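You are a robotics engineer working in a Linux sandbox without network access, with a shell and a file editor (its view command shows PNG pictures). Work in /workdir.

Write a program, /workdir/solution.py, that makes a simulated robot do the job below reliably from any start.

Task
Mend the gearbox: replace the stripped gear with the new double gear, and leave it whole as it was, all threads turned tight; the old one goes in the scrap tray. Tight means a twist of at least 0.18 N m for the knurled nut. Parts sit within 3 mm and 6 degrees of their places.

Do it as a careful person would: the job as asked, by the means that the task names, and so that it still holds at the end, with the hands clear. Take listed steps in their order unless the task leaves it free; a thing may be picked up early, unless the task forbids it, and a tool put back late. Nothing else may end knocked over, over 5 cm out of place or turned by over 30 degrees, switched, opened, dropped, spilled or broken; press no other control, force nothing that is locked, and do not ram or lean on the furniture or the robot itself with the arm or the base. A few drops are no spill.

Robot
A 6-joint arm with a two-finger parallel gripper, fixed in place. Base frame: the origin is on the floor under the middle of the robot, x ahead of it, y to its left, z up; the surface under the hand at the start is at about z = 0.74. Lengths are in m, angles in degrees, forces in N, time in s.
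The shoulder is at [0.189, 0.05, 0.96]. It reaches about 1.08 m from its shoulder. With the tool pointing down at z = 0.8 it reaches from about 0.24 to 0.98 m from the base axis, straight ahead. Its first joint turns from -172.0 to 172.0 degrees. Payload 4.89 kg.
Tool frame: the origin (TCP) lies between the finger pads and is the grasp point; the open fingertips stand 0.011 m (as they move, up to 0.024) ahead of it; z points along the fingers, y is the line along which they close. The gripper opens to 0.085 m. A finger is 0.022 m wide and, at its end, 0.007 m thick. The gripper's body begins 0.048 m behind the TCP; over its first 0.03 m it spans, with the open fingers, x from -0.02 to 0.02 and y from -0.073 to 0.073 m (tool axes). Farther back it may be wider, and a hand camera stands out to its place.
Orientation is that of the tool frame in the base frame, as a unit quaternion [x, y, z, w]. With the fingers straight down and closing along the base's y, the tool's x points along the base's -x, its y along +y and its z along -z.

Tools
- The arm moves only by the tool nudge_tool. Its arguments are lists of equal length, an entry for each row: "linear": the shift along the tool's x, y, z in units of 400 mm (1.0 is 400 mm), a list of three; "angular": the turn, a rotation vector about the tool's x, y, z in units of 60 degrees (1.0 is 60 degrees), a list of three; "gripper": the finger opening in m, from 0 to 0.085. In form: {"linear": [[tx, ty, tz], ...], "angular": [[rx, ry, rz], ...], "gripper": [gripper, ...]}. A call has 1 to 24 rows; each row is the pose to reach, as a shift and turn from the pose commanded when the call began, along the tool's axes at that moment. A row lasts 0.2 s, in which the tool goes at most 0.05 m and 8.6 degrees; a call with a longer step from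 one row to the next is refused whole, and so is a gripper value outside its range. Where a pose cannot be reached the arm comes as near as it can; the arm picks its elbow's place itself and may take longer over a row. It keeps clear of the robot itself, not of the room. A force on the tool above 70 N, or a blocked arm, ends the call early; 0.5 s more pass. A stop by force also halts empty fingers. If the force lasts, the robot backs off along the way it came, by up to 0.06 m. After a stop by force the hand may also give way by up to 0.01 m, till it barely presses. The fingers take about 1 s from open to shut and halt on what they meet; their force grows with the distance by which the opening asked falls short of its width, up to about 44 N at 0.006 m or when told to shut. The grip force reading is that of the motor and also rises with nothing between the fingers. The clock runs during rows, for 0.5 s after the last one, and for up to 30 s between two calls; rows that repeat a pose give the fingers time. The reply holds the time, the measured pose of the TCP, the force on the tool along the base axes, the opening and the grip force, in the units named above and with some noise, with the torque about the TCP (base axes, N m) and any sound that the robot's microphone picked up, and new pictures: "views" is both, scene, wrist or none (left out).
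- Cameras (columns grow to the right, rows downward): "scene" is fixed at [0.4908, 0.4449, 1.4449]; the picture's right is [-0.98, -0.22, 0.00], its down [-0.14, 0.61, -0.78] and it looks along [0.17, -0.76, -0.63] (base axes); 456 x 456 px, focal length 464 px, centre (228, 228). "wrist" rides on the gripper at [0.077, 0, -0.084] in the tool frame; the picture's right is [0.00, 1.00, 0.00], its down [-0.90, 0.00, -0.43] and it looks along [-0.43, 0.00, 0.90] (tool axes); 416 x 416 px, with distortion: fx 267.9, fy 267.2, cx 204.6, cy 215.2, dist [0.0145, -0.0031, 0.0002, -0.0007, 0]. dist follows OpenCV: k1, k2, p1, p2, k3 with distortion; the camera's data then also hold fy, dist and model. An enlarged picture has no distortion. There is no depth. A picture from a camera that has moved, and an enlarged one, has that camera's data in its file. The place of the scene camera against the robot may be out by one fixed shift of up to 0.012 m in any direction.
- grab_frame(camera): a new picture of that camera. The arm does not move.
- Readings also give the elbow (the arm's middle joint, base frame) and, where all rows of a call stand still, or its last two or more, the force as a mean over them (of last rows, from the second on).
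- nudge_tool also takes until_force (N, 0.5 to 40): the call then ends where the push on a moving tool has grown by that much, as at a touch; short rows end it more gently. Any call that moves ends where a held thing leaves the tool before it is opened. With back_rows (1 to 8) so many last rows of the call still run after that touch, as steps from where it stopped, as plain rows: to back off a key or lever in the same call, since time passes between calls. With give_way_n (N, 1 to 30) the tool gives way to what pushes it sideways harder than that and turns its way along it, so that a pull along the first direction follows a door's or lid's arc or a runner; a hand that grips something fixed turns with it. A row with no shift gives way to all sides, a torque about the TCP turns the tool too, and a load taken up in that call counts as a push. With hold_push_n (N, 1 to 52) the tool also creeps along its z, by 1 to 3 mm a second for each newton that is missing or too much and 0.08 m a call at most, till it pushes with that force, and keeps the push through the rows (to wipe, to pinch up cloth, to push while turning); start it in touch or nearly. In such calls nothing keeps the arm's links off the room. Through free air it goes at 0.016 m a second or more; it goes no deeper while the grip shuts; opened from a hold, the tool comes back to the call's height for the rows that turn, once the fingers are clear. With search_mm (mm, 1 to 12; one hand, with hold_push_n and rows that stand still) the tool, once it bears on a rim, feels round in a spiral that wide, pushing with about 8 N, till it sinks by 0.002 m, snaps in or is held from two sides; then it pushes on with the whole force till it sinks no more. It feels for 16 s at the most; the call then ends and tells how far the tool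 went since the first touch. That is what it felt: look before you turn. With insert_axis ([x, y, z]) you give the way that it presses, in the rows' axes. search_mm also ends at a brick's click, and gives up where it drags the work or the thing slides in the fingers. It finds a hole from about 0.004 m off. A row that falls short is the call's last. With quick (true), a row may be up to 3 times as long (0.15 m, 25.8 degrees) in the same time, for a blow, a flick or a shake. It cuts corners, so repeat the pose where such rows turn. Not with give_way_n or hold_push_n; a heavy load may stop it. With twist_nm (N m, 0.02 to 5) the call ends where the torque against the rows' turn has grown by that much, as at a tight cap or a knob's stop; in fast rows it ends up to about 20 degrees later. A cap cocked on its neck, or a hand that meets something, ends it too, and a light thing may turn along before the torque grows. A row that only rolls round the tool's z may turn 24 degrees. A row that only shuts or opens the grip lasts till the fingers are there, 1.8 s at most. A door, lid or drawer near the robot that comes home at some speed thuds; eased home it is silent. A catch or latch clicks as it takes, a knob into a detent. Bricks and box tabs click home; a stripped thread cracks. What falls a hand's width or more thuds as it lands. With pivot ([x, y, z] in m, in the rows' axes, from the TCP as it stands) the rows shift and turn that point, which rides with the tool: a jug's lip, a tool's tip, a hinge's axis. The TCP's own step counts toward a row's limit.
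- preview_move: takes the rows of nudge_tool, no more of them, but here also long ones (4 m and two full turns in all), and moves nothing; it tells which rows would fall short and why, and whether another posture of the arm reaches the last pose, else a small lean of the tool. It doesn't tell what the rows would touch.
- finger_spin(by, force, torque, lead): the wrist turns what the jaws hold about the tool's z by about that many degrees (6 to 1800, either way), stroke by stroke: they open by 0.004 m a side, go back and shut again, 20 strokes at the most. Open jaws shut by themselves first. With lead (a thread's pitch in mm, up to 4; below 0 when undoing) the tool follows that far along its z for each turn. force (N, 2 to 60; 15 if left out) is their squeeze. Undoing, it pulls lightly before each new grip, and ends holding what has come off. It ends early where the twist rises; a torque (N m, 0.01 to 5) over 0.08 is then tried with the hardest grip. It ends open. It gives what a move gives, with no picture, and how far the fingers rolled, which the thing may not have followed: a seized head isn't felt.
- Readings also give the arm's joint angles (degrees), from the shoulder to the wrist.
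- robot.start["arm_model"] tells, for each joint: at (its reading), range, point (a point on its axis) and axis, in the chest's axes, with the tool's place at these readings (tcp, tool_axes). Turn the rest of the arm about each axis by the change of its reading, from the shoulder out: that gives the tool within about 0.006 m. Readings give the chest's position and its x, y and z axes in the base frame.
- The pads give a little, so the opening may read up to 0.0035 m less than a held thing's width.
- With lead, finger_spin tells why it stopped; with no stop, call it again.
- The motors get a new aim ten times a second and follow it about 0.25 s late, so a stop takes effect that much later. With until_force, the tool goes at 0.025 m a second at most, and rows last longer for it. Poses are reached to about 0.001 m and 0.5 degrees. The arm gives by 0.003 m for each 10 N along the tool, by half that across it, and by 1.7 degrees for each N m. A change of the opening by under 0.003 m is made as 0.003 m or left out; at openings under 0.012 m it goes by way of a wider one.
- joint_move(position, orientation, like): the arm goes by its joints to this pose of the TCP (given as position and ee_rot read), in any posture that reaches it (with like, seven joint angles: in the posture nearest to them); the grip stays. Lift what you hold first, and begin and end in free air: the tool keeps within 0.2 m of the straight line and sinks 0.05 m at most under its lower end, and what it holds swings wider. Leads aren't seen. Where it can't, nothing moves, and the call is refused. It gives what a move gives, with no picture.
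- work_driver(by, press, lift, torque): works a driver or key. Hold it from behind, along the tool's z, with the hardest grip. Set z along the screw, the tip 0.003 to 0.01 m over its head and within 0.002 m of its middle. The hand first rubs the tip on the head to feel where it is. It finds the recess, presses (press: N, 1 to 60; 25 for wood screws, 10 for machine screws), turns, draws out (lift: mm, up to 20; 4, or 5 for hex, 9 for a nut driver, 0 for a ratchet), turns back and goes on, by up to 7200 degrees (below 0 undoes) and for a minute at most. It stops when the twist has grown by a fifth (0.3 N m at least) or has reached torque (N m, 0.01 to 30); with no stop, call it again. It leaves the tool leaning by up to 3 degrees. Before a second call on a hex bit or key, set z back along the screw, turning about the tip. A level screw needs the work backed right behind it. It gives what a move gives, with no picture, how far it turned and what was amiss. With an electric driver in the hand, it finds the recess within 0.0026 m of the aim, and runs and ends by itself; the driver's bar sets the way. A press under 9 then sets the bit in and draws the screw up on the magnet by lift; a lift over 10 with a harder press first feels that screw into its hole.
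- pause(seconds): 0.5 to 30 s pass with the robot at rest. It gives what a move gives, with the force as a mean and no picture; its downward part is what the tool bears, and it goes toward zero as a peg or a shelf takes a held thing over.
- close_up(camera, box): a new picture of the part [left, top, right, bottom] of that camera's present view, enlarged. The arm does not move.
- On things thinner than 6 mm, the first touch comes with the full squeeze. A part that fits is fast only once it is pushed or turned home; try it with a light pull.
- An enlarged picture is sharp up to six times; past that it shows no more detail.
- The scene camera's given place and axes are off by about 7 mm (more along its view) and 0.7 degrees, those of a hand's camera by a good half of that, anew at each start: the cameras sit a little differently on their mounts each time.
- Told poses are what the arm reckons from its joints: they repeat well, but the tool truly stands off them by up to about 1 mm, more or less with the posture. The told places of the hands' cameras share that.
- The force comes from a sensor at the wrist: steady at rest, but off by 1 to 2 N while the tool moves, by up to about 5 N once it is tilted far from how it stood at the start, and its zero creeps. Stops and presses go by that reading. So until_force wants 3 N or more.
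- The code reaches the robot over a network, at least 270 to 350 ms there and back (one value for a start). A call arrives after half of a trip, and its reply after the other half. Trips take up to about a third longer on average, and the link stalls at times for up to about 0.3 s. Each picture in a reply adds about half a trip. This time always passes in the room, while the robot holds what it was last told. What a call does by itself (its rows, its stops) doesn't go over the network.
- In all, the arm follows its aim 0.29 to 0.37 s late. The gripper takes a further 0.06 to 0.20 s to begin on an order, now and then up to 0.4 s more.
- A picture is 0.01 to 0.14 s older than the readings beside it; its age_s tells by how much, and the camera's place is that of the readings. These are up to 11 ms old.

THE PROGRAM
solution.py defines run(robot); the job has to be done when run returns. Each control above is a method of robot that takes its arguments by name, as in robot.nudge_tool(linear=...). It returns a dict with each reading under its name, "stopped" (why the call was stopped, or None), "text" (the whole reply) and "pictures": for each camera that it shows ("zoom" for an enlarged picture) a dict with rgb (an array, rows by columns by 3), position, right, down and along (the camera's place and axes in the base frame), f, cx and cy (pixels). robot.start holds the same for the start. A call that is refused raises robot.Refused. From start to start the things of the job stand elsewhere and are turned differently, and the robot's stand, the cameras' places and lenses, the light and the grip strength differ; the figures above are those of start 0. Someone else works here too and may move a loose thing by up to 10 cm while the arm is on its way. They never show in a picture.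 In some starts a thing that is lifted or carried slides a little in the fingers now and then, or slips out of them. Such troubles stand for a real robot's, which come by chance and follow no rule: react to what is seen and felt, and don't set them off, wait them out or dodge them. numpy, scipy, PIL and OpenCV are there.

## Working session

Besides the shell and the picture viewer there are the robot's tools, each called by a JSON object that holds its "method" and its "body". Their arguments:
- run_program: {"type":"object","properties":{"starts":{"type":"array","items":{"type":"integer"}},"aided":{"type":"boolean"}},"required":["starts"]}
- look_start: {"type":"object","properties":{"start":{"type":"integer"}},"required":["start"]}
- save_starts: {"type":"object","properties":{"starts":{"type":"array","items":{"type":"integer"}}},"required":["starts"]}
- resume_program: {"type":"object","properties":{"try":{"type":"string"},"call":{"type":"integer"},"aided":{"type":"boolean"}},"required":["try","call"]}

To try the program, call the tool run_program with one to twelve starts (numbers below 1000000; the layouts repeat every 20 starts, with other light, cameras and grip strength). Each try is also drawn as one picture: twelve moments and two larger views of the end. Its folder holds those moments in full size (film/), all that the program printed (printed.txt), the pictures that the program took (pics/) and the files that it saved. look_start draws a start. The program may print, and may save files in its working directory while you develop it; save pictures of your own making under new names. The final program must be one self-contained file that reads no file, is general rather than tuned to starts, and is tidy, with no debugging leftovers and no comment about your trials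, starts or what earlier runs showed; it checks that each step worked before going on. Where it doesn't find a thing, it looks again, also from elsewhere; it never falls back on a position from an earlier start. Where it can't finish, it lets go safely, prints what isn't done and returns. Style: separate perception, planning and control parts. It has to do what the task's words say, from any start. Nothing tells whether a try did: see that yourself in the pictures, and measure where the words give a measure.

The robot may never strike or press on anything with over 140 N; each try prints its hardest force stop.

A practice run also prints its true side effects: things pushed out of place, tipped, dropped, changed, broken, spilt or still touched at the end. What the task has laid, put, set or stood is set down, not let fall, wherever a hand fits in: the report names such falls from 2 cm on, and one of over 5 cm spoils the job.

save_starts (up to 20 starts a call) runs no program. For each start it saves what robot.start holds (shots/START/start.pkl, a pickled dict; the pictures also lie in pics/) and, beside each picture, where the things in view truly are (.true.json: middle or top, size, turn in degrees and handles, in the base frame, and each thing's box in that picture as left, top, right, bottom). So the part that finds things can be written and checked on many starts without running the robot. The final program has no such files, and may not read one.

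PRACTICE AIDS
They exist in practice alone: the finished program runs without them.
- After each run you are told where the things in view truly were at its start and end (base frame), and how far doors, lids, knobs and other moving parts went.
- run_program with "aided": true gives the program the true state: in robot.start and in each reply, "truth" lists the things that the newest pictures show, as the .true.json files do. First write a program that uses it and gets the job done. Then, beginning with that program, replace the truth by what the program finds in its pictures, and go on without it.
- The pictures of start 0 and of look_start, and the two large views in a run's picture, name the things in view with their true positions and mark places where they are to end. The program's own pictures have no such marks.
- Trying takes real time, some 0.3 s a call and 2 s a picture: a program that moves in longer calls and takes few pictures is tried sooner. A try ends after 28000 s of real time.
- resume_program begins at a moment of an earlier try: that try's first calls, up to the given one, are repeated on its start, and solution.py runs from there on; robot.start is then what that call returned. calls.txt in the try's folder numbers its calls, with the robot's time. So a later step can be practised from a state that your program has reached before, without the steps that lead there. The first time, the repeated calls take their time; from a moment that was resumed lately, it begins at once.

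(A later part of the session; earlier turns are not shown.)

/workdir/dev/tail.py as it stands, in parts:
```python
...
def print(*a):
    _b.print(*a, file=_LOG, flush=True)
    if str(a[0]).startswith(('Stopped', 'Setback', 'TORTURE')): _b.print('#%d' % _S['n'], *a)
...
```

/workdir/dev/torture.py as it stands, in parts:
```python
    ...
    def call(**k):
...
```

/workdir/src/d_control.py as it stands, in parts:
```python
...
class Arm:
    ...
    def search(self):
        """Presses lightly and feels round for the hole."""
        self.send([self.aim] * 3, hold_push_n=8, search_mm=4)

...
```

{"method": "run_program", "body": {"starts": [0,1,2,5,6,7,8,9,10,11,15,16], "aided": true}}

```text
start 0: the program ran to its end; ended at 1380 s after 308 calls; force stops 0; side effects: none; picture: runs/016_start0/film.png
truly, at the start (base frame, m): double gear middle [0.574, -0.567, 0.76], turned 171.0 degrees; output gear middle [0.585, -0.383, 0.811], turned -90.0 degrees; bearing bridge middle [0.585, -0.35, 0.814], turned -90.0 degrees; knurled nut middle [0.585, -0.277, 0.825], turned -90.0 degrees; knurled nut middle [0.585, -0.423, 0.825], turned -90.0 degrees; stripped gear middle [0.585, -0.346, 0.798], turned -90.0 degrees; scrap tray top [0.61, -0.145, 0.754], turned -90.0 degrees; gearbox frame middle [0.585, -0.35, 0.788], turned -90.0 degrees; motor pinion middle [0.585, -0.31, 0.791], turned to 0.0 degrees (shut 0.0, open 360.0); gearbox project board middle [0.595, -0.35, 0.749], turned -90.0 degrees
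truly, at the end (base frame, m): double gear middle [0.585, -0.346, 0.798], turned 49.0 degrees; output gear middle [0.585, -0.382, 0.811], turned 78.0 degrees; bearing bridge middle [0.585, -0.35, 0.814], turned -90.0 degrees; knurled nut middle [0.585, -0.277, 0.825], turned 65.0 degrees; knurled nut middle [0.585, -0.423, 0.825], turned 178.0 degrees; stripped gear middle [0.612, -0.144, 0.764], turned -126.0 degrees; scrap tray top [0.61, -0.145, 0.754], turned -90.0 degrees; gearbox frame middle [0.585, -0.35, 0.788], turned -90.0 degrees; gearbox project board middle [0.595, -0.35, 0.749], turned -90.0 degrees; scrap tray middle [0.61, -0.145, 0.763], turned -90.0 degrees
truly, parts that move: motor pinion turns from 0 (shut) to 360 (open) degrees: 0 at the start, 0 to 0 on the way, -0 at the end
#37 TORTURE drop knurled nut from 30 mm rel [114.  85.]
#37 Setback: the part has left the fingers.
#135 Setback: the new double gear does not go down on its seat.
#139 TORTURE drop new double gear from 23 mm rel [ -3. -78.]
#139 Setback: the part has left the fingers.
#173 TORTURE drop new double gear from 37 mm rel [-2.  0.]
#173 Setback: the part has left the fingers.
#187 TORTURE drop output gear from 90 mm rel [104. -87.]
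#187 Setback: the part has left the fingers.
real 1156 calls 308 t 1379.6

start 1: the program ran to its end; ended at 1497 s after 390 calls; force stops 0; side effects: none; picture: runs/016_start1/film.png
truly, at the start (base frame, m): double gear middle [0.458, -0.804, 0.76], turned -54.0 degrees; output gear middle [0.435, -0.583, 0.811], turned -90.0 degrees; bearing bridge middle [0.435, -0.55, 0.814], turned -90.0 degrees; knurled nut middle [0.435, -0.477, 0.825], turned -90.0 degrees; knurled nut middle [0.435, -0.623, 0.825], turned -90.0 degrees; stripped gear middle [0.435, -0.546, 0.798], turned -90.0 degrees; scrap tray top [0.46, -0.345, 0.754], turned -90.0 degrees
truly, at the end (base frame, m): double gear middle [0.435, -0.546, 0.798], turned -132.0 degrees; output gear middle [0.435, -0.583, 0.811], turned 175.0 degrees; bearing bridge middle [0.435, -0.55, 0.814], turned -90.0 degrees; knurled nut middle [0.435, -0.477, 0.825], turned 89.0 degrees; knurled nut middle [0.458, -0.779, 0.757], turned 97.0 degrees; stripped gear middle [0.46, -0.345, 0.764], turned -126.0 degrees; scrap tray top [0.46, -0.345, 0.754], turned -90.0 degrees; gearbox frame middle [0.435, -0.55, 0.788], turned -90.0 degrees; blue cloth middle [0.696, -0.863, 0.761], its own corners [[0.729, -0.839, 0.775], [0.704, -0.904, 0.741], [0.749, -0.823, 0.778], [0.712, -0.779, 0.741]], 24% lying open; gearbox project board middle [0.445, -0.55, 0.749], turned -90.0 degrees; motor pinion middle [0.435, -0.51, 0.791], turned to -0.0 degrees (shut 0.0, open 360.0); hand towel middle [0.727, -0.642, 0.757], its own corners [[0.789, -0.62, 0.743], [0.82, -0.764, 0.744], [0.756, -0.647, 0.774], [0.685, -0.496, 0.743]], 39% lying open
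truly, parts that move: motor pinion turns from 0 (shut) to 360 (open) degrees: 0 at the start, 0 to 0 on the way, -0 at the end
#35 TORTURE drop knurled nut from 90 mm rel [134.  58.]
#35 Setback: the part has left the fingers.
#224 TORTURE drop knurled nut from 90 mm rel [83.  9.]
#224 Setback: the part has left the fingers.
#253 Setback: the knurled nut found no level place.
#261 Setback: the knurled nut found no level place.
#269 Setback: the knurled nut found no level place.
#277 Setback: the knurled nut found no level place.
#281 TORTURE drop knurled nut from 90 mm rel [ 95. -87.]
#281 Setback: the part has left the fingers.
#304 TORTURE drop knurled nut from 62 mm rel [116. -77.]
#304 Setback: the part has left the fingers.
#336 Setback: the knurled nut found no level place.
#344 Setback: the knurled nut found no level place.
#352 Setback: the knurled nut found no level place.
#360 Setback: the knurled nut found no level place.
#369 Setback: the knurled nut found no level place.
#377 Setback: the knurled nut found no level place.
#377 Stopped: too many attempts have failed. Not done: fit and tighten the second nut.
real 1256 calls 390 t 1497.2

start 2: the program ran to its end; ended at 1398 s after 416 calls; force stops 0; side effects: none; picture: runs/016_start2/film.png
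truly, at the start (base frame, m): double gear middle [0.683, -0.711, 0.76], turned -56.0 degrees; output gear middle [0.635, -0.533, 0.811], turned -90.0 degrees; bearing bridge middle [0.635, -0.5, 0.814], turned -90.0 degrees; knurled nut middle [0.635, -0.427, 0.825], turned -90.0 degrees; knurled nut middle [0.635, -0.573, 0.825], turned -90.0 degrees; stripped gear middle [0.635, -0.496, 0.798], turned -90.0 degrees; scrap tray top [0.66, -0.295, 0.754], turned -90.0 degrees; scrap tray middle [0.66, -0.295, 0.763], turned -90.0 degrees; motor pinion middle [0.635, -0.46, 0.791], turned to 0.0 degrees (shut 0.0, open 360.0); gearbox frame middle [0.635, -0.5, 0.788], turned -90.0 degrees; gearbox project board middle [0.645, -0.5, 0.749], turned -90.0 degrees; control knob middle [0.741, 0.037, 0.752], turned -90.0 degrees; fuse middle [0.795, 0.028, 0.753], turned -90.0 degrees; gearbox leaflet middle [0.957, -0.22, 0.873], turned -89.0 degrees
truly, at the end (base frame, m): double gear middle [0.635, -0.496, 0.798], turned -132.0 degrees; output gear middle [0.635, -0.533, 0.811], turned 174.0 degrees; bearing bridge middle [0.635, -0.5, 0.814], turned -90.0 degrees; knurled nut middle [0.513, -0.465, 0.763], turned -70.0 degrees; knurled nut middle [0.726, -0.567, 0.757], turned -31.0 degrees; stripped gear middle [0.66, -0.295, 0.764], turned -126.0 degrees; scrap tray top [0.66, -0.295, 0.754], turned -90.0 degrees; motor pinion middle [0.635, -0.46, 0.791], turned to 0.0 degrees (shut 0.0, open 360.0); gearbox frame middle [0.635, -0.5, 0.788], turned -90.0 degrees; gearbox project board middle [0.645, -0.5, 0.749], turned -90.0 degrees; scrap tray middle [0.66, -0.295, 0.763], turned -90.0 degrees
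truly, parts that move: motor pinion turns from 0 (shut) to 360 (open) degrees: 0 at the start, 0 to 0 on the way, 0 at the end
#169 TORTURE drop output gear from 60 mm rel [32.  1.]
#169 Setback: the part has left the fingers.
#205 TORTURE drop knurled nut from 90 mm rel [-77.  92.]
#205 Setback: the part has left the fingers.
#235 Setback: the knurled nut found no level place.
#243 Setback: the knurled nut found no level place.
#251 Setback: the knurled nut found no level place.
#254 TORTURE drop knurled nut from 90 mm rel [-121. -133.]
#254 Setback: the part has left the fingers.
#277 TORTURE drop knurled nut from 100 mm rel [ -64. -140.]
#277 Setback: the part has left the fingers.
#295 Setback: the knurled nut does not lie where it did.
#315 Setback: the knurled nut does not lie where it did.
#335 Setback: the knurled nut does not lie where it did.
#356 Setback: the knurled nut does not lie where it did.
#378 Setback: the knurled nut does not lie where it did.
#398 Setback: the knurled nut does not lie where it did.
#415 Stopped: too many attempts have failed. Not done: fit and tighten the first nut; fit and tighten the second nut.
real 1065 calls 416 t 1397.5

start 5: the program ran to its end; ended at 1838 s after 474 calls; force stops 0; side effects: none; picture: runs/016_start5/film.png
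truly, at the start (base frame, m): double gear middle [0.55, -0.819, 0.76], turned -90.0 degrees; output gear middle [0.535, -0.583, 0.811], turned -90.0 degrees; bearing bridge middle [0.535, -0.55, 0.814], turned -90.0 degrees; knurled nut middle [0.535, -0.477, 0.825], turned -90.0 degrees; knurled nut middle [0.535, -0.623, 0.825], turned -90.0 degrees; stripped gear middle [0.535, -0.546, 0.798], turned -90.0 degrees; scrap tray top [0.49, -0.388, 0.754], turned 95.0 degrees
truly, at the end (base frame, m): double gear middle [0.535, -0.547, 0.798], turned -159.0 degrees; output gear middle [0.535, -0.583, 0.811], turned 144.0 degrees; bearing bridge middle [0.535, -0.55, 0.814], turned -90.0 degrees; knurled nut middle [0.535, -0.477, 0.825], turned 177.0 degrees; knurled nut middle [0.535, -0.623, 0.825], turned 91.0 degrees; stripped gear middle [0.49, -0.389, 0.764], turned -126.0 degrees; scrap tray top [0.49, -0.388, 0.754], turned 95.0 degrees; motor pinion middle [0.535, -0.51, 0.791], turned to -0.0 degrees (shut 0.0, open 360.0); gearbox frame middle [0.535, -0.55, 0.788], turned -90.0 degrees; gearbox project board middle [0.545, -0.55, 0.749], turned -90.0 degrees; scrap tray middle [0.49, -0.388, 0.763], turned 95.0 degrees
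truly, parts that move: motor pinion turns from 0 (shut) to 360 (open) degrees: 0 at the start, 0 to 0 on the way, -0 at the end
#35 TORTURE drop knurled nut from 89 mm rel [136. -10.]
#35 Setback: the part has left the fingers.
#169 Setback: the part has left the fingers.
#193 TORTURE drop output gear from 23 mm rel [103. -87.]
#193 Setback: the part has left the fingers.
#218 TORTURE drop output gear from 90 mm rel [103. -87.]
#218 Setback: the part has left the fingers.
#288 Setback: the knurled nut did not come into the grip.
#349 Setback: the knurled nut found no level place.
#357 Setback: the knurled nut found no level place.
#359 TORTURE drop knurled nut from 108 mm rel [212. -24.]
#359 Setback: the part has left the fingers.
#388 Setback: the knurled nut found no level place.
#396 Setback: the knurled nut found no level place.
#405 Setback: the knurled nut found no level place.
#414 Setback: the knurled nut found no level place.
real 1507 calls 474 t 1838.1

start 6: the program ran to its end; ended at 1464 s after 459 calls; force stops 0; side effects: none; picture: runs/016_start6/film.png
truly, at the start (base frame, m): double gear middle [0.622, -0.724, 0.76], turned -80.0 degrees; output gear middle [0.635, -0.583, 0.811], turned -90.0 degrees; bearing bridge middle [0.635, -0.55, 0.814], turned -90.0 degrees; knurled nut middle [0.635, -0.477, 0.825], turned -90.0 degrees; knurled nut middle [0.635, -0.623, 0.825], turned -90.0 degrees; stripped gear middle [0.635, -0.546, 0.798], turned -90.0 degrees; scrap tray top [0.66, -0.345, 0.754], turned -90.0 degrees; motor pinion middle [0.635, -0.51, 0.791], turned to 0.0 degrees (shut 0.0, open 360.0); gearbox frame middle [0.635, -0.55, 0.788], turned -90.0 degrees
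truly, at the end (base frame, m): double gear middle [0.635, -0.546, 0.798], turned 160.0 degrees; output gear middle [0.635, -0.583, 0.811], turned -89.0 degrees; bearing bridge middle [0.703, -0.539, 0.754], turned -87.0 degrees; knurled nut middle [0.714, -0.428, 0.757], turned 78.0 degrees; knurled nut middle [0.734, -0.582, 0.757], turned -29.0 degrees; stripped gear middle [0.661, -0.345, 0.764], turned -126.0 degrees; scrap tray top [0.66, -0.345, 0.754], turned -90.0 degrees; motor pinion middle [0.635, -0.51, 0.791], turned to 0.0 degrees (shut 0.0, open 360.0); gearbox frame middle [0.635, -0.55, 0.788], turned -90.0 degrees; gearbox project board middle [0.645, -0.55, 0.749], turned -90.0 degrees; hand towel middle [0.927, -0.642, 0.757], its own corners [[0.989, -0.619, 0.743], [1.02, -0.764, 0.744], [0.956, -0.647, 0.774], [0.885, -0.496, 0.743]], 39% lying open; scrap tray middle [0.66, -0.345, 0.763], turned -90.0 degrees; blue cloth middle [0.896, -0.863, 0.761], its own corners [[0.929, -0.839, 0.775], [0.904, -0.904, 0.741], [0.949, -0.823, 0.778], [0.912, -0.779, 0.741]], 24% lying open; gearbox leaflet middle [0.948, -0.263, 0.873], turned -90.0 degrees
truly, parts that move: motor pinion turns from 0 (shut) to 360 (open) degrees: 0 at the start, 0 to 0 on the way, 0 at the end
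#54 TORTURE drop knurled nut from 90 mm rel [-74.  95.]
#54 Setback: the part has left the fingers.
#76 TORTURE drop bearing bridge from 92 mm rel [-13.  76.]
#76 Setback: the part has left the fingers.
#174 TORTURE drop output gear from 57 mm rel [107. -94.]
#174 Setback: the part has left the fingers.
#200 TORTURE drop output gear from 74 mm rel [107. -94.]
#200 Setback: the part has left the fingers.
#233 Setback: the output gear does not go down on its seat.
#267 Setback: the bearing bridge lies where the hand cannot grip it.
#282 Setback: the bearing bridge lies where the hand cannot grip it.
#298 Setback: the bearing bridge lies where the hand cannot grip it.
#314 Setback: the bearing bridge lies where the hand cannot grip it.
#330 Setback: the bearing bridge lies where the hand cannot grip it.
#346 Setback: the bearing bridge lies where the hand cannot grip it.
#362 Setback: the bearing bridge lies where the hand cannot grip it.
#378 Setback: the bearing bridge lies where the hand cannot grip it.
#394 Setback: the bearing bridge lies where the hand cannot grip it.
#410 Setback: the bearing bridge lies where the hand cannot grip it.
#426 Setback: the bearing bridge lies where the hand cannot grip it.
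#442 Setback: the bearing bridge lies where the hand cannot grip it.
#458 Stopped: too many attempts have failed. Not done: fit the bridge; fit and tighten the first nut; fit and tighten the second nut.
real 1093 calls 459 t 1464.0

start 7: the program ran to its end; ended at 1334 s after 271 calls; force stops 0; side effects: none; picture: runs/016_start7/film.png
truly, at the start (base frame, m): double gear middle [0.451, -0.777, 0.76], turned 12.0 degrees; output gear middle [0.435, -0.533, 0.811], turned -90.0 degrees; bearing bridge middle [0.435, -0.5, 0.814], turned -90.0 degrees; knurled nut middle [0.435, -0.427, 0.825], turned -90.0 degrees; knurled nut middle [0.435, -0.573, 0.825], turned -90.0 degrees; stripped gear middle [0.435, -0.496, 0.798], turned -90.0 degrees; scrap tray top [0.46, -0.295, 0.754], turned -90.0 degrees; scrap tray middle [0.46, -0.295, 0.763], turned -90.0 degrees; control knob middle [0.541, 0.037, 0.752], turned -90.0 degrees; fuse middle [0.595, 0.028, 0.753], turned -90.0 degrees; control knob middle [0.541, 0.093, 0.752], turned -90.0 degrees; relay middle [0.607, 0.093, 0.761], turned -75.0 degrees; gearbox frame middle [0.435, -0.5, 0.788], turned -90.0 degrees; relay middle [0.669, 0.093, 0.761], turned -165.0 degrees; gearbox leaflet middle [0.814, -0.287, 0.873], turned -90.0 degrees
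truly, at the end (base frame, m): double gear middle [0.435, -0.497, 0.798], turned -48.0 degrees; output gear middle [0.435, -0.533, 0.811], turned -175.0 degrees; bearing bridge middle [0.435, -0.501, 0.814], turned -90.0 degrees; knurled nut middle [0.435, -0.427, 0.825], turned 154.0 degrees; knurled nut middle [0.435, -0.573, 0.825], turned 73.0 degrees; stripped gear middle [0.462, -0.294, 0.764], turned -126.0 degrees; scrap tray top [0.46, -0.295, 0.754], turned -90.0 degrees; gearbox frame middle [0.435, -0.5, 0.788], turned -90.0 degrees; gearbox project board middle [0.445, -0.5, 0.749], turned -90.0 degrees; scrap tray middle [0.46, -0.295, 0.763], turned -90.0 degrees
truly, parts that move: motor pinion turns from 0 (shut) to 360 (open) degrees: 0 at the start, 0 to 0 on the way, 0 at the end
#226 TORTURE drop knurled nut from 77 mm rel [73. -0.]
#226 Setback: the part has left the fingers.
real 1128 calls 271 t 1333.7

start 8: the program ran to its end; ended at 1395 s after 407 calls; force stops 0; side effects: none; picture: runs/016_start8/film.png
truly, at the start (base frame, m): double gear middle [0.715, -0.778, 0.76], turned -22.0 degrees; output gear middle [0.635, -0.583, 0.811], turned -90.0 degrees; bearing bridge middle [0.635, -0.55, 0.814], turned -90.0 degrees; knurled nut middle [0.635, -0.477, 0.825], turned -90.0 degrees; knurled nut middle [0.635, -0.623, 0.825], turned -90.0 degrees; stripped gear middle [0.635, -0.546, 0.798], turned -90.0 degrees; scrap tray top [0.614, -0.385, 0.754], turned 84.0 degrees
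truly, at the end (base frame, m): double gear middle [0.549, -0.546, 0.76], turned -169.0 degrees; output gear middle [0.54, -0.664, 0.763], turned -90.0 degrees; bearing bridge middle [0.764, -0.537, 0.754], turned -90.0 degrees; knurled nut middle [0.728, -0.473, 0.757], turned 88.0 degrees; knurled nut middle [0.602, -0.69, 0.757], turned 29.0 degrees; stripped gear middle [0.613, -0.384, 0.764], turned -126.0 degrees; scrap tray top [0.614, -0.385, 0.754], turned 84.0 degrees; motor pinion middle [0.635, -0.51, 0.791], turned to 0.0 degrees (shut 0.0, open 360.0); gearbox frame middle [0.635, -0.55, 0.788], turned -90.0 degrees; gearbox project board middle [0.645, -0.55, 0.749], turned -90.0 degrees; scrap tray middle [0.614, -0.385, 0.763], turned 84.0 degrees
truly, parts that move: motor pinion turns from 0 (shut) to 360 (open) degrees: 0 at the start, 0 to 0 on the way, 0 at the end
#152 Setback: the new double gear does not go down on its seat.
#173 TORTURE drop new double gear from 90 mm rel [-155.   95.]
#173 Setback: the part has left the fingers.
#208 Setback: the new double gear does not go down on its seat.
#210 TORTURE drop new double gear from 90 mm rel [ -5. -86.]
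#210 Setback: the part has left the fingers.
#244 Setback: the new double gear does not go down on its seat.
#273 Setback: the new double gear does not go down on its seat.
#302 Setback: the new double gear does not go down on its seat.
#304 TORTURE drop new double gear from 90 mm rel [-122.   74.]
#304 Setback: the part has left the fingers.
#329 TORTURE drop new double gear from 90 mm rel [ -3. -86.]
#329 Setback: the part has left the fingers.
#365 Setback: the new double gear does not go down on its seat.
#394 Setback: the new double gear does not go down on its seat.
#406 Stopped: too many attempts have failed. Not done: fit the new gear; fit the output gear; fit the bridge; fit and tighten the first nut; fit and tighten the second nut.
real 1139 calls 407 t 1394.9

start 9: the program ran to its end; ended at 1278 s after 239 calls; force stops 0; side effects: none; picture: runs/016_start9/film.png
truly, at the start (base frame, m): double gear middle [0.387, -0.708, 0.76], turned -33.0 degrees; output gear middle [0.435, -0.533, 0.811], turned -90.0 degrees; bearing bridge middle [0.435, -0.5, 0.814], turned -90.0 degrees; knurled nut middle [0.435, -0.427, 0.825], turned -90.0 degrees; knurled nut middle [0.435, -0.573, 0.825], turned -90.0 degrees; stripped gear middle [0.435, -0.496, 0.798], turned -90.0 degrees; scrap tray top [0.46, -0.295, 0.754], turned -90.0 degrees; scrap tray middle [0.46, -0.295, 0.763], turned -90.0 degrees; gearbox frame middle [0.435, -0.5, 0.788], turned -90.0 degrees; gearbox leaflet middle [0.766, -0.214, 0.873], turned -85.0 degrees; gearbox project board middle [0.445, -0.5, 0.749], turned -90.0 degrees
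truly, at the end (base frame, m): double gear middle [0.435, -0.496, 0.798], turned -132.0 degrees; output gear middle [0.435, -0.533, 0.811], turned 175.0 degrees; bearing bridge middle [0.435, -0.5, 0.814], turned -90.0 degrees; knurled nut middle [0.435, -0.427, 0.825], turned -21.0 degrees; knurled nut middle [0.435, -0.573, 0.825], turned 158.0 degrees; stripped gear middle [0.46, -0.295, 0.764], turned -126.0 degrees; scrap tray top [0.46, -0.295, 0.754], turned -90.0 degrees; gearbox frame middle [0.435, -0.5, 0.788], turned -90.0 degrees; gearbox project board middle [0.445, -0.5, 0.749], turned -90.0 degrees; scrap tray middle [0.46, -0.295, 0.763], turned -90.0 degrees
truly, parts that move: motor pinion turns from 0 (shut) to 360 (open) degrees: 0 at the start, 0 to 0 on the way, 0 at the end
real 1075 calls 239 t 1277.6

start 10: the program ran to its end; ended at 1369 s after 290 calls; force stops 0; side effects: none; picture: runs/016_start10/film.png
truly, at the start (base frame, m): double gear middle [0.6, -0.542, 0.76], turned 99.0 degrees; output gear middle [0.535, -0.383, 0.811], turned -90.0 degrees; bearing bridge middle [0.535, -0.35, 0.814], turned -90.0 degrees; knurled nut middle [0.535, -0.277, 0.825], turned -90.0 degrees; knurled nut middle [0.535, -0.423, 0.825], turned -90.0 degrees; stripped gear middle [0.535, -0.346, 0.798], turned -90.0 degrees; scrap tray top [0.56, -0.145, 0.754], turned -90.0 degrees
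truly, at the end (base frame, m): double gear middle [0.536, -0.346, 0.798], turned 21.0 degrees; output gear middle [0.536, -0.382, 0.811], turned 117.0 degrees; bearing bridge middle [0.536, -0.35, 0.814], turned -90.0 degrees; knurled nut middle [0.536, -0.277, 0.825], turned 150.0 degrees; knurled nut middle [0.536, -0.423, 0.825], turned 178.0 degrees; stripped gear middle [0.562, -0.142, 0.764], turned 55.0 degrees; scrap tray top [0.56, -0.145, 0.754], turned -90.0 degrees; motor pinion middle [0.536, -0.31, 0.791], turned to 0.0 degrees (shut 0.0, open 360.0); gearbox frame middle [0.536, -0.35, 0.788], turned -90.0 degrees; gearbox project board middle [0.545, -0.35, 0.749], turned -90.0 degrees; scrap tray middle [0.56, -0.145, 0.763], turned -90.0 degrees
truly, parts that move: motor pinion turns from 0 (shut) to 360 (open) degrees: 0 at the start, 0 to 0 on the way, 0 at the end
#100 TORTURE drop stripped gear from 91 mm rel [-207.   28.]
#100 Setback: the part has left the fingers.
#167 TORTURE drop output gear from 58 mm rel [103. -86.]
#167 Setback: the part has left the fingers.
real 1129 calls 290 t 1369.0

start 11: the program ran to its end; ended at 1565 s after 373 calls; force stops 0; side effects: none; picture: runs/016_start11/film.png
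truly, at the start (base frame, m): double gear middle [0.692, -0.683, 0.76], turned 82.0 degrees; output gear middle [0.585, -0.533, 0.811], turned -90.0 degrees; bearing bridge middle [0.585, -0.5, 0.814], turned -90.0 degrees; knurled nut middle [0.585, -0.427, 0.825], turned -90.0 degrees; knurled nut middle [0.585, -0.573, 0.825], turned -90.0 degrees; stripped gear middle [0.585, -0.496, 0.798], turned -90.0 degrees; scrap tray top [0.61, -0.295, 0.754], turned -90.0 degrees
truly, at the end (base frame, m): double gear middle [0.585, -0.496, 0.798], turned -21.0 degrees; output gear middle [0.585, -0.532, 0.811], turned 174.0 degrees; bearing bridge middle [0.585, -0.5, 0.814], turned -90.0 degrees; knurled nut middle [0.585, -0.427, 0.825], turned -29.0 degrees; knurled nut middle [0.585, -0.573, 0.825], turned -179.0 degrees; stripped gear middle [0.612, -0.294, 0.764], turned 55.0 degrees; scrap tray top [0.61, -0.295, 0.754], turned -90.0 degrees; motor pinion middle [0.585, -0.46, 0.791], turned to 0.0 degrees (shut 0.0, open 360.0); gearbox frame middle [0.585, -0.5, 0.788], turned -90.0 degrees; gearbox project board middle [0.595, -0.5, 0.749], turned -90.0 degrees; scrap tray middle [0.61, -0.295, 0.763], turned -90.0 degrees
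truly, parts that move: motor pinion turns from 0 (shut) to 360 (open) degrees: 0 at the start, 0 to 0 on the way, 0 at the end
#103 TORTURE drop stripped gear from 36 mm rel [-206.   26.]
#103 Setback: the part has left the fingers.
#172 TORTURE drop new double gear from 90 mm rel [ -3. -18.]
#172 Setback: the part has left the fingers.
#273 TORTURE drop bearing bridge from 22 mm rel [ 25. 111.]
#273 Setback: the part has left the fingers.
real 1234 calls 373 t 1565.3

start 15: the program ran to its end; ended at 1563 s after 366 calls; force stops 0; side effects: none; picture: runs/016_start15/film.png
truly, at the start (base frame, m): double gear middle [0.609, -0.543, 0.76], turned 66.0 degrees; output gear middle [0.585, -0.433, 0.811], turned -90.0 degrees; bearing bridge middle [0.585, -0.4, 0.814], turned -90.0 degrees; knurled nut middle [0.585, -0.327, 0.825], turned -90.0 degrees; knurled nut middle [0.585, -0.473, 0.825], turned -90.0 degrees; stripped gear middle [0.585, -0.396, 0.798], turned -90.0 degrees; scrap tray top [0.572, -0.233, 0.754], turned -11.0 degrees; control knob middle [0.691, 0.137, 0.752], turned -90.0 degrees; control knob middle [0.691, 0.193, 0.752], turned -90.0 degrees; fuse middle [0.745, 0.128, 0.753], turned -90.0 degrees; relay middle [0.757, 0.193, 0.761], turned -75.0 degrees; fuse middle [0.787, 0.128, 0.753], turned -90.0 degrees; relay middle [0.819, 0.193, 0.761], turned -165.0 degrees; fuse middle [0.829, 0.128, 0.753], turned -90.0 degrees; scrap tray middle [0.572, -0.233, 0.763], turned -11.0 degrees
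truly, at the end (base frame, m): double gear middle [0.585, -0.397, 0.798], turned -49.0 degrees; output gear middle [0.585, -0.433, 0.811], turned -147.0 degrees; bearing bridge middle [0.586, -0.4, 0.814], turned -90.0 degrees; knurled nut middle [0.586, -0.327, 0.825], turned 164.0 degrees; knurled nut middle [0.585, -0.473, 0.825], turned -149.0 degrees; stripped gear middle [0.571, -0.236, 0.764], turned 162.0 degrees; scrap tray top [0.572, -0.233, 0.754], turned -11.0 degrees; gearbox frame middle [0.585, -0.4, 0.788], turned -90.0 degrees; gearbox project board middle [0.595, -0.4, 0.749], turned -90.0 degrees; scrap tray middle [0.572, -0.233, 0.763], turned -11.0 degrees
truly, parts that move: motor pinion turns from 0 (shut) to 360 (open) degrees: 0 at the start, 0 to 0 on the way, -0 at the end
#101 TORTURE drop stripped gear from 90 mm rel [-167.  -13.]
#101 Setback: the part has left the fingers.
#124 TORTURE drop stripped gear from 90 mm rel [-149.   -9.]
#124 Setback: the part has left the fingers.
#150 TORTURE drop stripped gear from 90 mm rel [-161.  -12.]
#150 Setback: the part has left the fingers.
#175 TORTURE drop stripped gear from 90 mm rel [-164.  -13.]
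#175 Setback: the part has left the fingers.
#220 Setback: the new double gear did not come into the grip.
real 1295 calls 366 t 1562.5

start 16: the program ran to its end; ended at 1357 s after 276 calls; force stops 0; side effects: none; picture: runs/016_start16/film.png
truly, at the start (base frame, m): double gear middle [0.678, -0.579, 0.76], turned -108.0 degrees; output gear middle [0.585, -0.483, 0.811], turned -90.0 degrees; bearing bridge middle [0.585, -0.45, 0.814], turned -90.0 degrees; knurled nut middle [0.585, -0.377, 0.825], turned -90.0 degrees; knurled nut middle [0.585, -0.523, 0.825], turned -90.0 degrees; stripped gear middle [0.585, -0.446, 0.798], turned -90.0 degrees; scrap tray top [0.61, -0.245, 0.754], turned -90.0 degrees; scrap tray middle [0.61, -0.245, 0.763], turned -90.0 degrees; control knob middle [0.691, 0.087, 0.752], turned -90.0 degrees; fuse middle [0.745, 0.078, 0.753], turned -90.0 degrees; control knob middle [0.691, 0.143, 0.752], turned -90.0 degrees
truly, at the end (base frame, m): double gear middle [0.584, -0.446, 0.798], turned 160.0 degrees; output gear middle [0.585, -0.483, 0.811], turned 119.0 degrees; bearing bridge middle [0.585, -0.449, 0.814], turned -89.0 degrees; knurled nut middle [0.585, -0.376, 0.825], turned -21.0 degrees; knurled nut middle [0.585, -0.522, 0.825], turned -113.0 degrees; stripped gear middle [0.611, -0.242, 0.764], turned 90.0 degrees; scrap tray top [0.61, -0.245, 0.754], turned -90.0 degrees; gearbox frame middle [0.585, -0.449, 0.788], turned -90.0 degrees; gearbox project board middle [0.595, -0.45, 0.749], turned -90.0 degrees; scrap tray middle [0.61, -0.245, 0.763], turned -90.0 degrees
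truly, parts that move: motor pinion turns from 0 (shut) to 360 (open) degrees: 0 at the start, 0 to 0 on the way, 0 at the end
#88 TORTURE drop output gear from 67 mm rel [103. -87.]
#88 Setback: the part has left the fingers.
#155 TORTURE drop output gear from 90 mm rel [103. -88.]
#155 Setback: the part has left the fingers.
real 1104 calls 276 t 1357.0
```

```bash
cd /workdir && cat > dev/lg.sh <<'E'
#!/bin/bash
# lg.sh run from to
awk -v a=$2 -v b=$3 '/^   #[0-9]+ /{n=substr($1,2)+0} n>=a && n<=b' /workdir/runs/$1/log.txt | grep -v "stock \|PLATE_SH\|TRAY_SH\|> survey\|> sight\|> take_stock\|> pick_up\|> aim_at" | sed "s/{'until_force': \([0-9.]*\)}/u\1/; s/{'until_force': \([0-9.]*\), 'give_way_n': \([0-9]\)}/u\1g\2/; s/ nudge / /; s/ Tz[-0-9.]* / /; s/  */ /g" | cut -c1-${4:-170}
E
chmod +x dev/lg.sh; dev/lg.sh 016_start8 108 156
```

```text
 #108 t687 -> [ 612.6 -382.2 787.2] yaw90.1 s0 F[-0.84 0.73 0.44] o39.6 
 TRUE stripped gear (0.613, -0.384, 0.764) -126.0 0 rel [-2. 0. 23.]
 #109 t689 -> [ 612.8 -382.2 847.1] yaw90.1 s0 F[-1. 0.5 -0.2] o39.6 
 #110 t690 -> [ 612.6 -382. 866.4] yaw90.1 s0 F[-0.8 0.3 -0.3] o39.6 
 #111 t692 -> [ 634.7 -555.1 875.1] yaw90.6 s0 F[-1. 1.2 0.1] o84.8 
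 #113 t697 -> [ 631. -548.3 1135.6] yaw-179.2 s0 F[-1.2 0.6 -0.5] o84.8 
Done: put the stripped gear in the scrap tray.
 > put_on new double gear
 #115 t706 -> [ 692.6 -757.8 866.7] yaw144.1 s28 F[-0.3 0.9 0.6] o38.9 
 #116 t708 u8.0 -> [ 693.4 -758.1 839.4] yaw144.1 s28 F[-0.1 0.5 0.5] o38.9 
 fit20 #117 DOUBLE_SHAPE GREEN q0.90 [ 714.27 -776.64 749.93] yaw -0.49 tilt 0.0 to 0 | d [-0.85 0.17 0. ]
 #118 t713 -> [ 692.9 -757.8 866.7] yaw144.1 s28 F[ 0.1 0.6 -0.2] o38.9 
 #119 t714 -> [ 698. -751.7 867.3] yaw124.2 s28 F[-0.2 0.3 -0.4] o38.9 
 #120 t716 u8.0 -> [ 698.2 -751.7 839.8] yaw124.4 s28 F[ 0. 0.4 -0.1] o38.9 
 grasp [ 713.25 -775.12 786.54] yaw 124.12 tilt 152.0 to -56 slant 28 w 23 [ 15.57 -0. -33.19] yaw 0.00 tilt 28.0 to -180
 #121 t722 u5.0 -> [ 713.4 -775.4 786.6] yaw124.4 s28 F[ 0. 0.6 -0.1] o38.9 
 #122 t724 -> [ 713.5 -775.4 786.8] yaw124.4 s28 F[-0.24 0.75 0.26] o22.8 
 > lift
 #123 t727 u7.0g3 -> [ 713.9 -775.2 811.6] yaw124.4 s28 F[-0.3 0.1 -1.2] o22.8 
 TRUE double gear (0.715, -0.778, 0.785) -22.0 0 rel [10. -1. 25.]
 > set_down 
 #124 t729 -> [ 713.9 -775.2 876.6] yaw124.4 s28 F[-0.1 0.6 -0.7] o22.8 
 TRUE double gear (0.715, -0.778, 0.85) -22.0 0 rel [10. -1. 25.]
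 #125 t733 -> [ 548.2 -544.3 876.8] yaw120.2 s28 F[-0.4 0.2 -0.5] o22.8 
 TRUE double gear (0.55, -0.547, 0.85) -26.0 0 rel [10. 0. 25.]
 #126 t736 u8.0 -> [ 548.6 -544.8 827.1] yaw120.2 s28 F[-0.2 0.4 -0.1] o22.8 
 TRUE double gear (0.55, -0.548, 0.8) -26.0 0 rel [10. -0. 26.]
 #127 t739 u4.0 -> [ 548.2 -545. 798.9] yaw120.2 s28 F[ 0.2 0.5 -0.3] o22.8 
 TRUE double gear (0.55, -0.548, 0.772) -26.0 0 rel [ 9. -0. 25.]
 #128 t742 u4.0 -> [ 547.8 -545.1 786.9] yaw120.1 s28 F[0.1 0.3 0.4] o22.8 stopped in row 10: FORCE
 TRUE double gear (0.549, -0.548, 0.76) -26.0 0 rel [10. -0. 25.]
 #129 t744 -> [ 547.8 -545.1 787. ] yaw120.1 s28 F[0.07 0.62 0.04] o39.1 
 #130 t745 -> [ 533.7 -520.3 839.8] yaw120.2 s28 F[-0.2 0.4 -0.6] o39.1 
 #131 t747 -> [ 533.8 -520.2 866.6] yaw120.2 s28 F[ 0.2 0.5 -1.1] o39.1 
 #132 t749 -> [ 633.9 -554.2 875. ] yaw90.4 s0 F[-0.8 0.5 0.1] o85.2 
 #134 t753 -> [ 628.7 -546.5 1135.3] yaw-179.3 s0 F[-0.7 0.3 -0.5] o85.2 
 > put_on new double gear
 #136 t761 -> [ 548.1 -546. 866.9] yaw156.1 s0 F[-0.9 0.4 0.4] o39.1 
 #137 t763 u8.0 -> [ 548.1 -546.1 842.9] yaw156.1 s0 F[-0.8 0.2 0.8] o39.1 
 fit24 #138 DOUBLE_SHAPE GREEN q0.88 [ 548.38 -546.91 749.93] yaw -4.29 tilt 0.0 to 0 | d [-0.16 0.36 0. ]
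 #139 t765 -> [ 549. -546.7 843.1] yaw156.1 s0 F[-0.9 0.5 0.6] o39.1 
 grasp [ 548.38 -546.91 783.25] yaw 156.32 tilt 180.0 to 66 slant 0 w 23 [ 0. -0. -33.33] yaw -36.00 tilt 0.0 to 0
 #140 t770 u5.0 -> [ 548.3 -546.8 783.2] yaw156.1 s0 F[-0.7 0.6 0.7] o39.1 
 #141 t772 -> [ 548.3 -546.8 783.2] yaw156.1 s0 F[-0.65 0.52 0.87] o22.8 
 > lift
 #142 t775 u7.0g3 -> [ 548.3 -547. 808. ] yaw156.1 s0 F[-0.9 0.5 -0.4] o22.8 
 TRUE double gear (0.55, -0.548, 0.785) -25.0 0 rel [-2. -0. 23.]
 > check_grip
 fit25 #143 DOUBLE_SHAPE GREEN q0.97 [ 549.47 -547.61 772.18] yaw 120.30 tilt 0.3 to -24 | d [ 1.04 -0.59 -2.55]
 held True [ -1.4 0.14 -35.82] yaw -35.80 tilt 0.2 to -156
 #144 t778 -> [ 548.4 -546.7 876.8] yaw156.1 s0 F[-0.6 0.2 -0.3] o22.8 
 TRUE double gear (0.549, -0.548, 0.853) -25.0 0 rel [-1. -1. 24.]
 #145 t781 -> [ 634.2 -542.6 875.3] yaw91.8 s0 F[-1.2 0.7 0. ] o22.8 
 TRUE double gear (0.634, -0.545, 0.852) -90.0 0 rel [-2. -0. 23.]
 #146 t782 u8.0 -> [ 634.1 -542.9 861.4] yaw91.8 s0 F[-0.7 0.1 0.4] o22.8 
 TRUE double gear (0.634, -0.545, 0.838) -90.0 0 rel [-2. -0. 23.]
 > check_grip
 fit26 #147 DOUBLE_SHAPE GREEN q0.97 [ 633.44 -544.29 825.68] yaw 55.97 tilt 0.3 to 76 | d [-0.57 0.11 0.09]
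 fit27 #147 DOUBLE_SHAPE GREEN q0.97 [ 633.44 -544.35 825.59] yaw 55.97 tilt 0.3 to 75 | d [ 0. -0.06 0. ]
 held True [ -1.33 0.7 -35.82] yaw -35.81 tilt 0.2 to -34
 > slide_on new double gear 
 #148 t784 -> [ 634.1 -543. 861.5] yaw91.8 s0 F[-0.5 0.3 0.2] o22.8 
 #149 t786 u8.0 -> [ 634.6 -542.1 860.5] yaw91.8 s0 F[-0.4 0.3 0.4] o22.8 
 TRUE double gear (0.635, -0.544, 0.837) -90.0 0 rel [-2. 0. 24.]
 #150 t791 u7.0g2 -> [ 635. -544.4 825.8] yaw91.7 s0 F[-1.3 -0.4 0.2] o22.8 
 TRUE double gear (0.635, -0.546, 0.802) -90.0 1 rel [-1. -0. 24.]
 #151 t793 u7.0g2 -> [ 635. -544.1 821.3] yaw91.7 s1 F[-2.5 -1.7 3.7] o22.8 
 TRUE double gear (0.635, -0.546, 0.798) -90.0 1 rel [-2. -0. 23.]
 > lift
 #152 t798 u7.0g3 -> [ 635.1 -543.9 865.9] yaw91.7 s0 F[-0.8 0.6 -0.7] o22.8 
 TRUE double gear (0.635, -0.546, 0.843) -90.0 1 rel [-2. -0. 23.]
Setback: the new double gear does not go down on its seat.
 > set_down 
 #153 t799 -> [ 635.2 -543.9 876.6] yaw91.7 s0 F[-1. 0.5 -0.5] o22.8 
 TRUE double gear (0.635, -0.546, 0.853) -90.0 1 rel [-2. -0. 24.]
 #154 t802 -> [ 727.7 -392.2 876.7] yaw150.0 s0 F[-1.2 0.3 -0.1] o22.8 
 TRUE double gear (0.729, -0.393, 0.853) -32.0 0 rel [-2. -0. 24.]
 #155 t806 u8.0 -> [ 728.1 -391.8 826.7] yaw149.9 s0 F[-0.6 0.5 0.5] o22.8 
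 TRUE double gear (0.729, -0.393, 0.803) -32.0 0 rel [-1. -1. 24.]
 #156 t808 u4.0 -> [ 728.5 -392.1 798.1] yaw150.3 s0 F[-0.9 0.3 0.3] o22.8 
 TRUE double gear (0.73, -0.393, 0.775) -31.0 0 rel [-2. -0. 23.]
```

```bash
cd /workdir && cat > dev/ev.py <<'E'
"""slides in the hand in aided logs"""
import sys,re,glob,numpy as np
for d in sorted(sum((glob.glob(f'/workdir/runs/{b}_start*') for b in sys.argv[1:]),[])):
    last={}; call=''; fn=''
    for l in open(d+'/log.txt'):
        if l.startswith('   #'): call=l.split()[0]+' '+l.split()[1]+' '+l.split()[2]; o=float(re.search(r' o([0-9.]+)',l).group(1)); free='stopped' not in l and 'push' not in l
        if l.startswith('  >'): fn=l[4:].strip()
        if l.startswith(('TORT','Setback','Done')): last={}
        m=re.match(r'\s+TRUE (.*?) \((.*?)\) (\S+) (\S+) (?:rel \[(.*)\])?',l)
        if m:
            n=m.group(1); rel=np.array(m.group(5).split(),float) if m.group(5) else None; tilt=float(m.group(4))
            if rel is not None and np.abs(rel[:2]).max()<22 and rel[2]<45 and 5<o<29 and free:
                if n in last and 'finge' not in call and (np.abs(rel-last[n][0]).max()>1.5 or abs(tilt-last[n][1])>2) and int(call.split()[0][1:])-last[n][2]<4: print(d.split('/')[-1],n,call,fn,last[n][:2],'->',rel,tilt)
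                last[n]=(rel,tilt,int(call.split()[0][1:]))
E
python3 dev/ev.py 014 015 016 | cut -c1-170 | head -70; echo; for r in runs/016_start*; do grep -h -A1 "> check_grip" $r/log.txt | grep fit | sed 's/.*#[0-9]* \([A-Z]*\)_SHAPE.* q\([0-9.]*\) .*| d/\1 \2/' | awk -v r=$r '{print r,$0}'; done | sed 's/[][]//g' | awk '{k=$1" "$2; s[k]=s[k]" "$6} END{for(k in s) print k,s[k]}' | sort -k2,2 -k1,1 | cut -c10-150
```

```text
014_start1 knurled nut #28 t278 nudge set_down (array([-0., -1., 23.]), 2.0) -> [-1.  1. 23.] 2.0
014_start11 double gear #118 t676 nudge sight_gearbox (array([ 1.,  0., 24.]), 0.0) -> [ 1. -0. 24.] 4.0
014_start11 double gear #121 t680 nudge set_down (array([-0., -0., 24.]), 4.0) -> [ 0. -1. 25.] 0.0
014_start11 double gear #122 t682 nudge set_down (array([ 0., -1., 25.]), 0.0) -> [ 1. -0. 22.] 2.0
014_start12 knurled nut #51 t513 nudge set_down (array([ 2.,  0., 22.]), 1.0) -> [ 0.  0. 23.] 1.0
014_start2 double gear #116 t664 nudge survey (array([-0.,  0., 25.]), 0.0) -> [-0. -0. 25.] 8.0
014_start2 double gear #118 t674 nudge set_down (array([-0., -0., 25.]), 8.0) -> [-1.  0. 25.] 0.0
014_start2 output gear #267 t970 nudge set_down (array([-1., -0., 22.]), 17.0) -> [-1.  1. 22.] 1.0
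014_start2 output gear #308 t1043 nudge set_down (array([-1.,  1., 22.]), 16.0) -> [-1.  0. 22.] 0.0
014_start5 double gear #118 t685 nudge survey (array([ 1., -0., 26.]), 0.0) -> [ 1.  1. 25.] 12.0
014_start5 double gear #120 t694 nudge set_down (array([ 1.,  1., 25.]), 12.0) -> [ 1. -0. 26.] 0.0
014_start6 double gear #112 t689 nudge survey (array([ 0., -0., 25.]), 0.0) -> [-1. -1. 25.] 4.0
014_start6 double gear #114 t699 nudge set_down (array([-1., -1., 25.]), 4.0) -> [-0. -0. 25.] 0.0
014_start8 double gear #117 t682 nudge survey (array([ 1., -0., 27.]), 0.0) -> [ 2. -0. 27.] 24.0
014_start8 double gear #119 t692 nudge set_down (array([ 1., -0., 27.]), 24.0) -> [ 1. -0. 27.] 0.0
015_start13 bearing bridge #224 t898 nudge check_grip (array([ 2.,  1., 22.]), 0.0) -> [ 1. -1. 20.] 0.0
015_start14 knurled nut #217 t1056 nudge lift (array([-1.,  1., 19.]), 2.0) -> [-1. -1. 19.] 2.0
016_start0 knurled nut #257 t965 nudge check_grip (array([-0., -1., 20.]), 2.0) -> [-1.  1. 19.] 2.0
016_start1 knurled nut #247 t1122 nudge set_down (array([ 3.,  1., 22.]), 179.0) -> [ 4.  0. 22.] 165.0
016_start1 knurled nut #249 t1128 nudge set_down (array([ 3.,  0., 22.]), 165.0) -> [ 4.  1. 23.] 105.0
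016_start1 knurled nut #255 t1143 nudge set_down (array([ 3.,  0., 23.]), 105.0) -> [ 2.  1. 22.] 165.0
016_start1 knurled nut #257 t1148 nudge set_down (array([ 3.,  0., 22.]), 165.0) -> [ 3. -0. 22.] 105.0
016_start1 knurled nut #263 t1163 nudge set_down (array([ 3.,  0., 23.]), 104.0) -> [ 3.  0. 22.] 165.0
016_start1 knurled nut #265 t1168 nudge set_down (array([ 3.,  0., 23.]), 165.0) -> [ 3. -0. 23.] 105.0
016_start1 knurled nut #271 t1183 nudge set_down (array([ 4.,  1., 22.]), 105.0) -> [ 3. -0. 22.] 165.0
016_start1 knurled nut #273 t1188 nudge set_down (array([ 3., -0., 23.]), 165.0) -> [ 3.  0. 23.] 105.0
016_start1 knurled nut #279 t1203 nudge set_down (array([ 4.,  0., 23.]), 105.0) -> [ 2. -0. 22.] 164.0
016_start1 knurled nut #280 t1207 nudge set_down (array([ 2., -0., 22.]), 164.0) -> [ 4.  0. 22.] 165.0
016_start1 knurled nut #330 t1338 nudge set_down (array([-7., -1., 20.]), 180.0) -> [-7.  1. 20.] 128.0
016_start1 knurled nut #331 t1340 nudge set_down (array([-7.,  1., 20.]), 128.0) -> [-6. -1. 20.] 128.0
016_start1 knurled nut #332 t1343 nudge set_down (array([-6., -1., 20.]), 128.0) -> [-6. -0. 19.] 68.0
016_start1 knurled nut #338 t1358 nudge set_down (array([-7.,  0., 20.]), 68.0) -> [-7.  0. 20.] 128.0
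016_start1 knurled nut #340 t1363 nudge set_down (array([-6., -0., 21.]), 128.0) -> [-6. -0. 20.] 68.0
016_start1 knurled nut #348 t1384 nudge set_down (array([-6., -0., 20.]), 128.0) -> [-6.  0. 19.] 68.0
016_start1 knurled nut #356 t1404 nudge set_down (array([-7., -0., 21.]), 128.0) -> [-6. -0. 19.] 68.0
016_start1 knurled nut #365 t1430 nudge set_down (array([-8.,  0., 20.]), 127.0) -> [-7. -0. 21.] 68.0
016_start1 knurled nut #373 t1450 nudge set_down (array([-7.,  0., 21.]), 128.0) -> [-7. -0. 20.] 67.0
016_start1 knurled nut #379 t1466 nudge set_down (array([-7.,  0., 20.]), 68.0) -> [-7.  0. 20.] 127.0
016_start1 knurled nut #382 t1476 nudge set_down (array([-6., -0., 20.]), 128.0) -> [-6. -0. 19.] 68.0
016_start11 double gear #195 t875 nudge lift (array([-1., -1., 24.]), 53.0) -> [-0.  1. 24.] 53.0
016_start11 double gear #197 t880 nudge set_down (array([-1.,  0., 25.]), 53.0) -> [-1.  0. 24.] 5.0
016_start11 double gear #199 t886 nudge set_down (array([-0., -0., 24.]), 6.0) -> [-0.  0. 24.] 2.0
016_start15 stripped gear #201 t887 nudge set_down (array([-2., -1., 24.]), 0.0) -> [-1.  0. 22.] 0.0
016_start15 knurled nut #345 t1362 nudge check_grip (array([ 0.,  0., 21.]), 2.0) -> [ 0. -0. 19.] 2.0
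016_start2 output gear #169 t789 nudge slide_on output gear (array([-1.,  0., 22.]), 0.0) -> [-2.  0. 31.] 0.0
016_start2 knurled nut #228 t922 nudge set_down (array([-7., -0., 20.]), 180.0) -> [-8. -0. 20.] 121.0
016_start2 knurled nut #231 t932 nudge set_down (array([-7.,  1., 19.]), 121.0) -> [-7. -0. 20.] 61.0
016_start2 knurled nut #237 t947 nudge set_down (array([-7., -0., 20.]), 61.0) -> [-7.  0. 20.] 121.0
016_start2 knurled nut #239 t953 nudge set_down (array([-7., -0., 20.]), 121.0) -> [-8. -0. 20.] 61.0
016_start2 knurled nut #245 t969 nudge set_down (array([-8.,  0., 19.]), 61.0) -> [-7.  0. 20.] 121.0
016_start2 knurled nut #247 t973 nudge set_down (array([-8.,  0., 20.]), 121.0) -> [-8.  0. 20.] 61.0
016_start2 knurled nut #253 t989 nudge set_down (array([-8.,  1., 20.]), 61.0) -> [-7.  0. 20.] 121.0
016_start5 double gear #127 t724 nudge set_down (array([ 7., -1., 25.]), 0.0) -> [ 7. -0. 22.] 3.0
016_start5 knurled nut #314 t1139 nudge check_grip (array([ 0.,  1., 19.]), 2.0) -> [ 2. -0. 19.] 2.0
016_start5 knurled nut #343 t1370 nudge set_down (array([-7.,  0., 19.]), 179.0) -> [-8. -1. 19.] 125.0
016_start5 knurled nut #345 t1374 nudge set_down (array([-7., -0., 20.]), 125.0) -> [-7. -0. 20.] 65.0
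016_start5 knurled nut #351 t1390 nudge set_down (array([-8., -0., 20.]), 65.0) -> [-7. -0. 19.] 125.0
016_start5 knurled nut #353 t1394 nudge set_down (array([-7., -1., 19.]), 125.0) -> [-8.  0. 20.] 65.0
016_start5 knurled nut #382 t1465 nudge set_down (array([ 2., -0., 19.]), 90.0) -> [ 2. -1. 19.] 50.0
016_start5 knurled nut #384 t1470 nudge set_down (array([ 1., -0., 18.]), 50.0) -> [ 1. -0. 19.] 2.0
016_start5 knurled nut #390 t1486 nudge set_down (array([ 1., -1., 19.]), 2.0) -> [ 2. -0. 19.] 50.0
016_start5 knurled nut #392 t1490 nudge set_down (array([ 2., -0., 19.]), 51.0) -> [ 1.  0. 19.] 2.0
016_start5 knurled nut #398 t1506 nudge set_down (array([ 2., -0., 19.]), 2.0) -> [ 2. -1. 19.] 51.0
016_start5 knurled nut #401 t1515 nudge set_down (array([ 2.,  0., 18.]), 50.0) -> [ 1. -0. 19.] 2.0
016_start5 knurled nut #408 t1534 nudge set_down (array([ 3.,  1., 18.]), 52.0) -> [ 3. -1. 18.] 52.0
016_start5 knurled nut #410 t1540 nudge set_down (array([ 2., -1., 19.]), 52.0) -> [ 3. -0. 18.] 0.0
016_start5 knurled nut #417 t1559 nudge set_down (array([ 2., -1., 18.]), 0.0) -> [ 3. -0. 18.] 52.0
016_start5 knurled nut #418 t1562 nudge set_down (array([ 3., -0., 18.]), 52.0) -> [ 2. -1. 19.] 13.0
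016_start6 output gear #227 t931 nudge check_grip (array([-1.,  0., 23.]), 1.0) -> [-0. -0. 20.] 0.0
016_start8 double gear #327 t1211 nudge set_down (array([11., -1., 23.]), 58.0) -> [11. -0. 23.] 35.0

start0 BRIDGE  0.03
start1 BRIDGE  -0.16 0.06
start10 BRIDGE  0.33 0.4
start11 BRIDGE  0.18 0.57
start15 BRIDGE  -0.3 -0.15
start2 BRIDGE  0.09
start5 BRIDGE  0.44 0.58
start7 BRIDGE  -0.06 -0.04
start9 BRIDGE  -0.18 0.16
start0 DOUBLE  -1.32 -1.24 -0.99 -0.71
start1 DOUBLE  -1.1 -0.66
start10 DOUBLE  -0.82 -0.36
start11 DOUBLE  -0.95 -0.57 -0.71
start15 DOUBLE  -1.44 -1.54
start16 DOUBLE  -0.99 -0.7
start2 DOUBLE  -1.37 -1.53
start5 DOUBLE  -0.54 -0.1
start6 DOUBLE  -1.57 -1.28
start7 DOUBLE  -0.78
start8 DOUBLE  -2.55 0.09 -2.31 -2.1 -0.16 -2.1 -0.01 -2.26 0.27 -1.95 -0.05 -2.52 0.07 -2.32 -0.1
start9 DOUBLE  -0.94 -0.78
start0 NUT  0.59 0.61 0.45 0.55
start1 NUT  0.78 1.52 0.89
start10 NUT  1.02 0.66 1.06 1.19
start11 NUT  1.27 1.31
start15 NUT  0.57 0.64 0.57 0.42
start16 NUT  0.95 1.28 1.02
start2 NUT  0.71
start5 NUT  1.65 1.09 1.14
start7 NUT  0.68 0.91 0.6 0.67 0.64 0.89
start9 NUT  0.72 1.19 0.98 1.25
start0 OUTPUT  -0.78 -1.12
start1 OUTPUT  -1.33
start10 OUTPUT  -0.75 -0.6
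start11 OUTPUT  -0.37
start15 OUTPUT  -0.92
start16 OUTPUT  -0.54 -0.97 -0.79
start2 OUTPUT  -0.86
start5 OUTPUT  -0.23 0.08 -0.16 -0.1
start6 OUTPUT  -0.97 -1.28 -1.36 1.79 -0.75 -0.79
start7 OUTPUT  -1.13
start9 OUTPUT  -0.82
```

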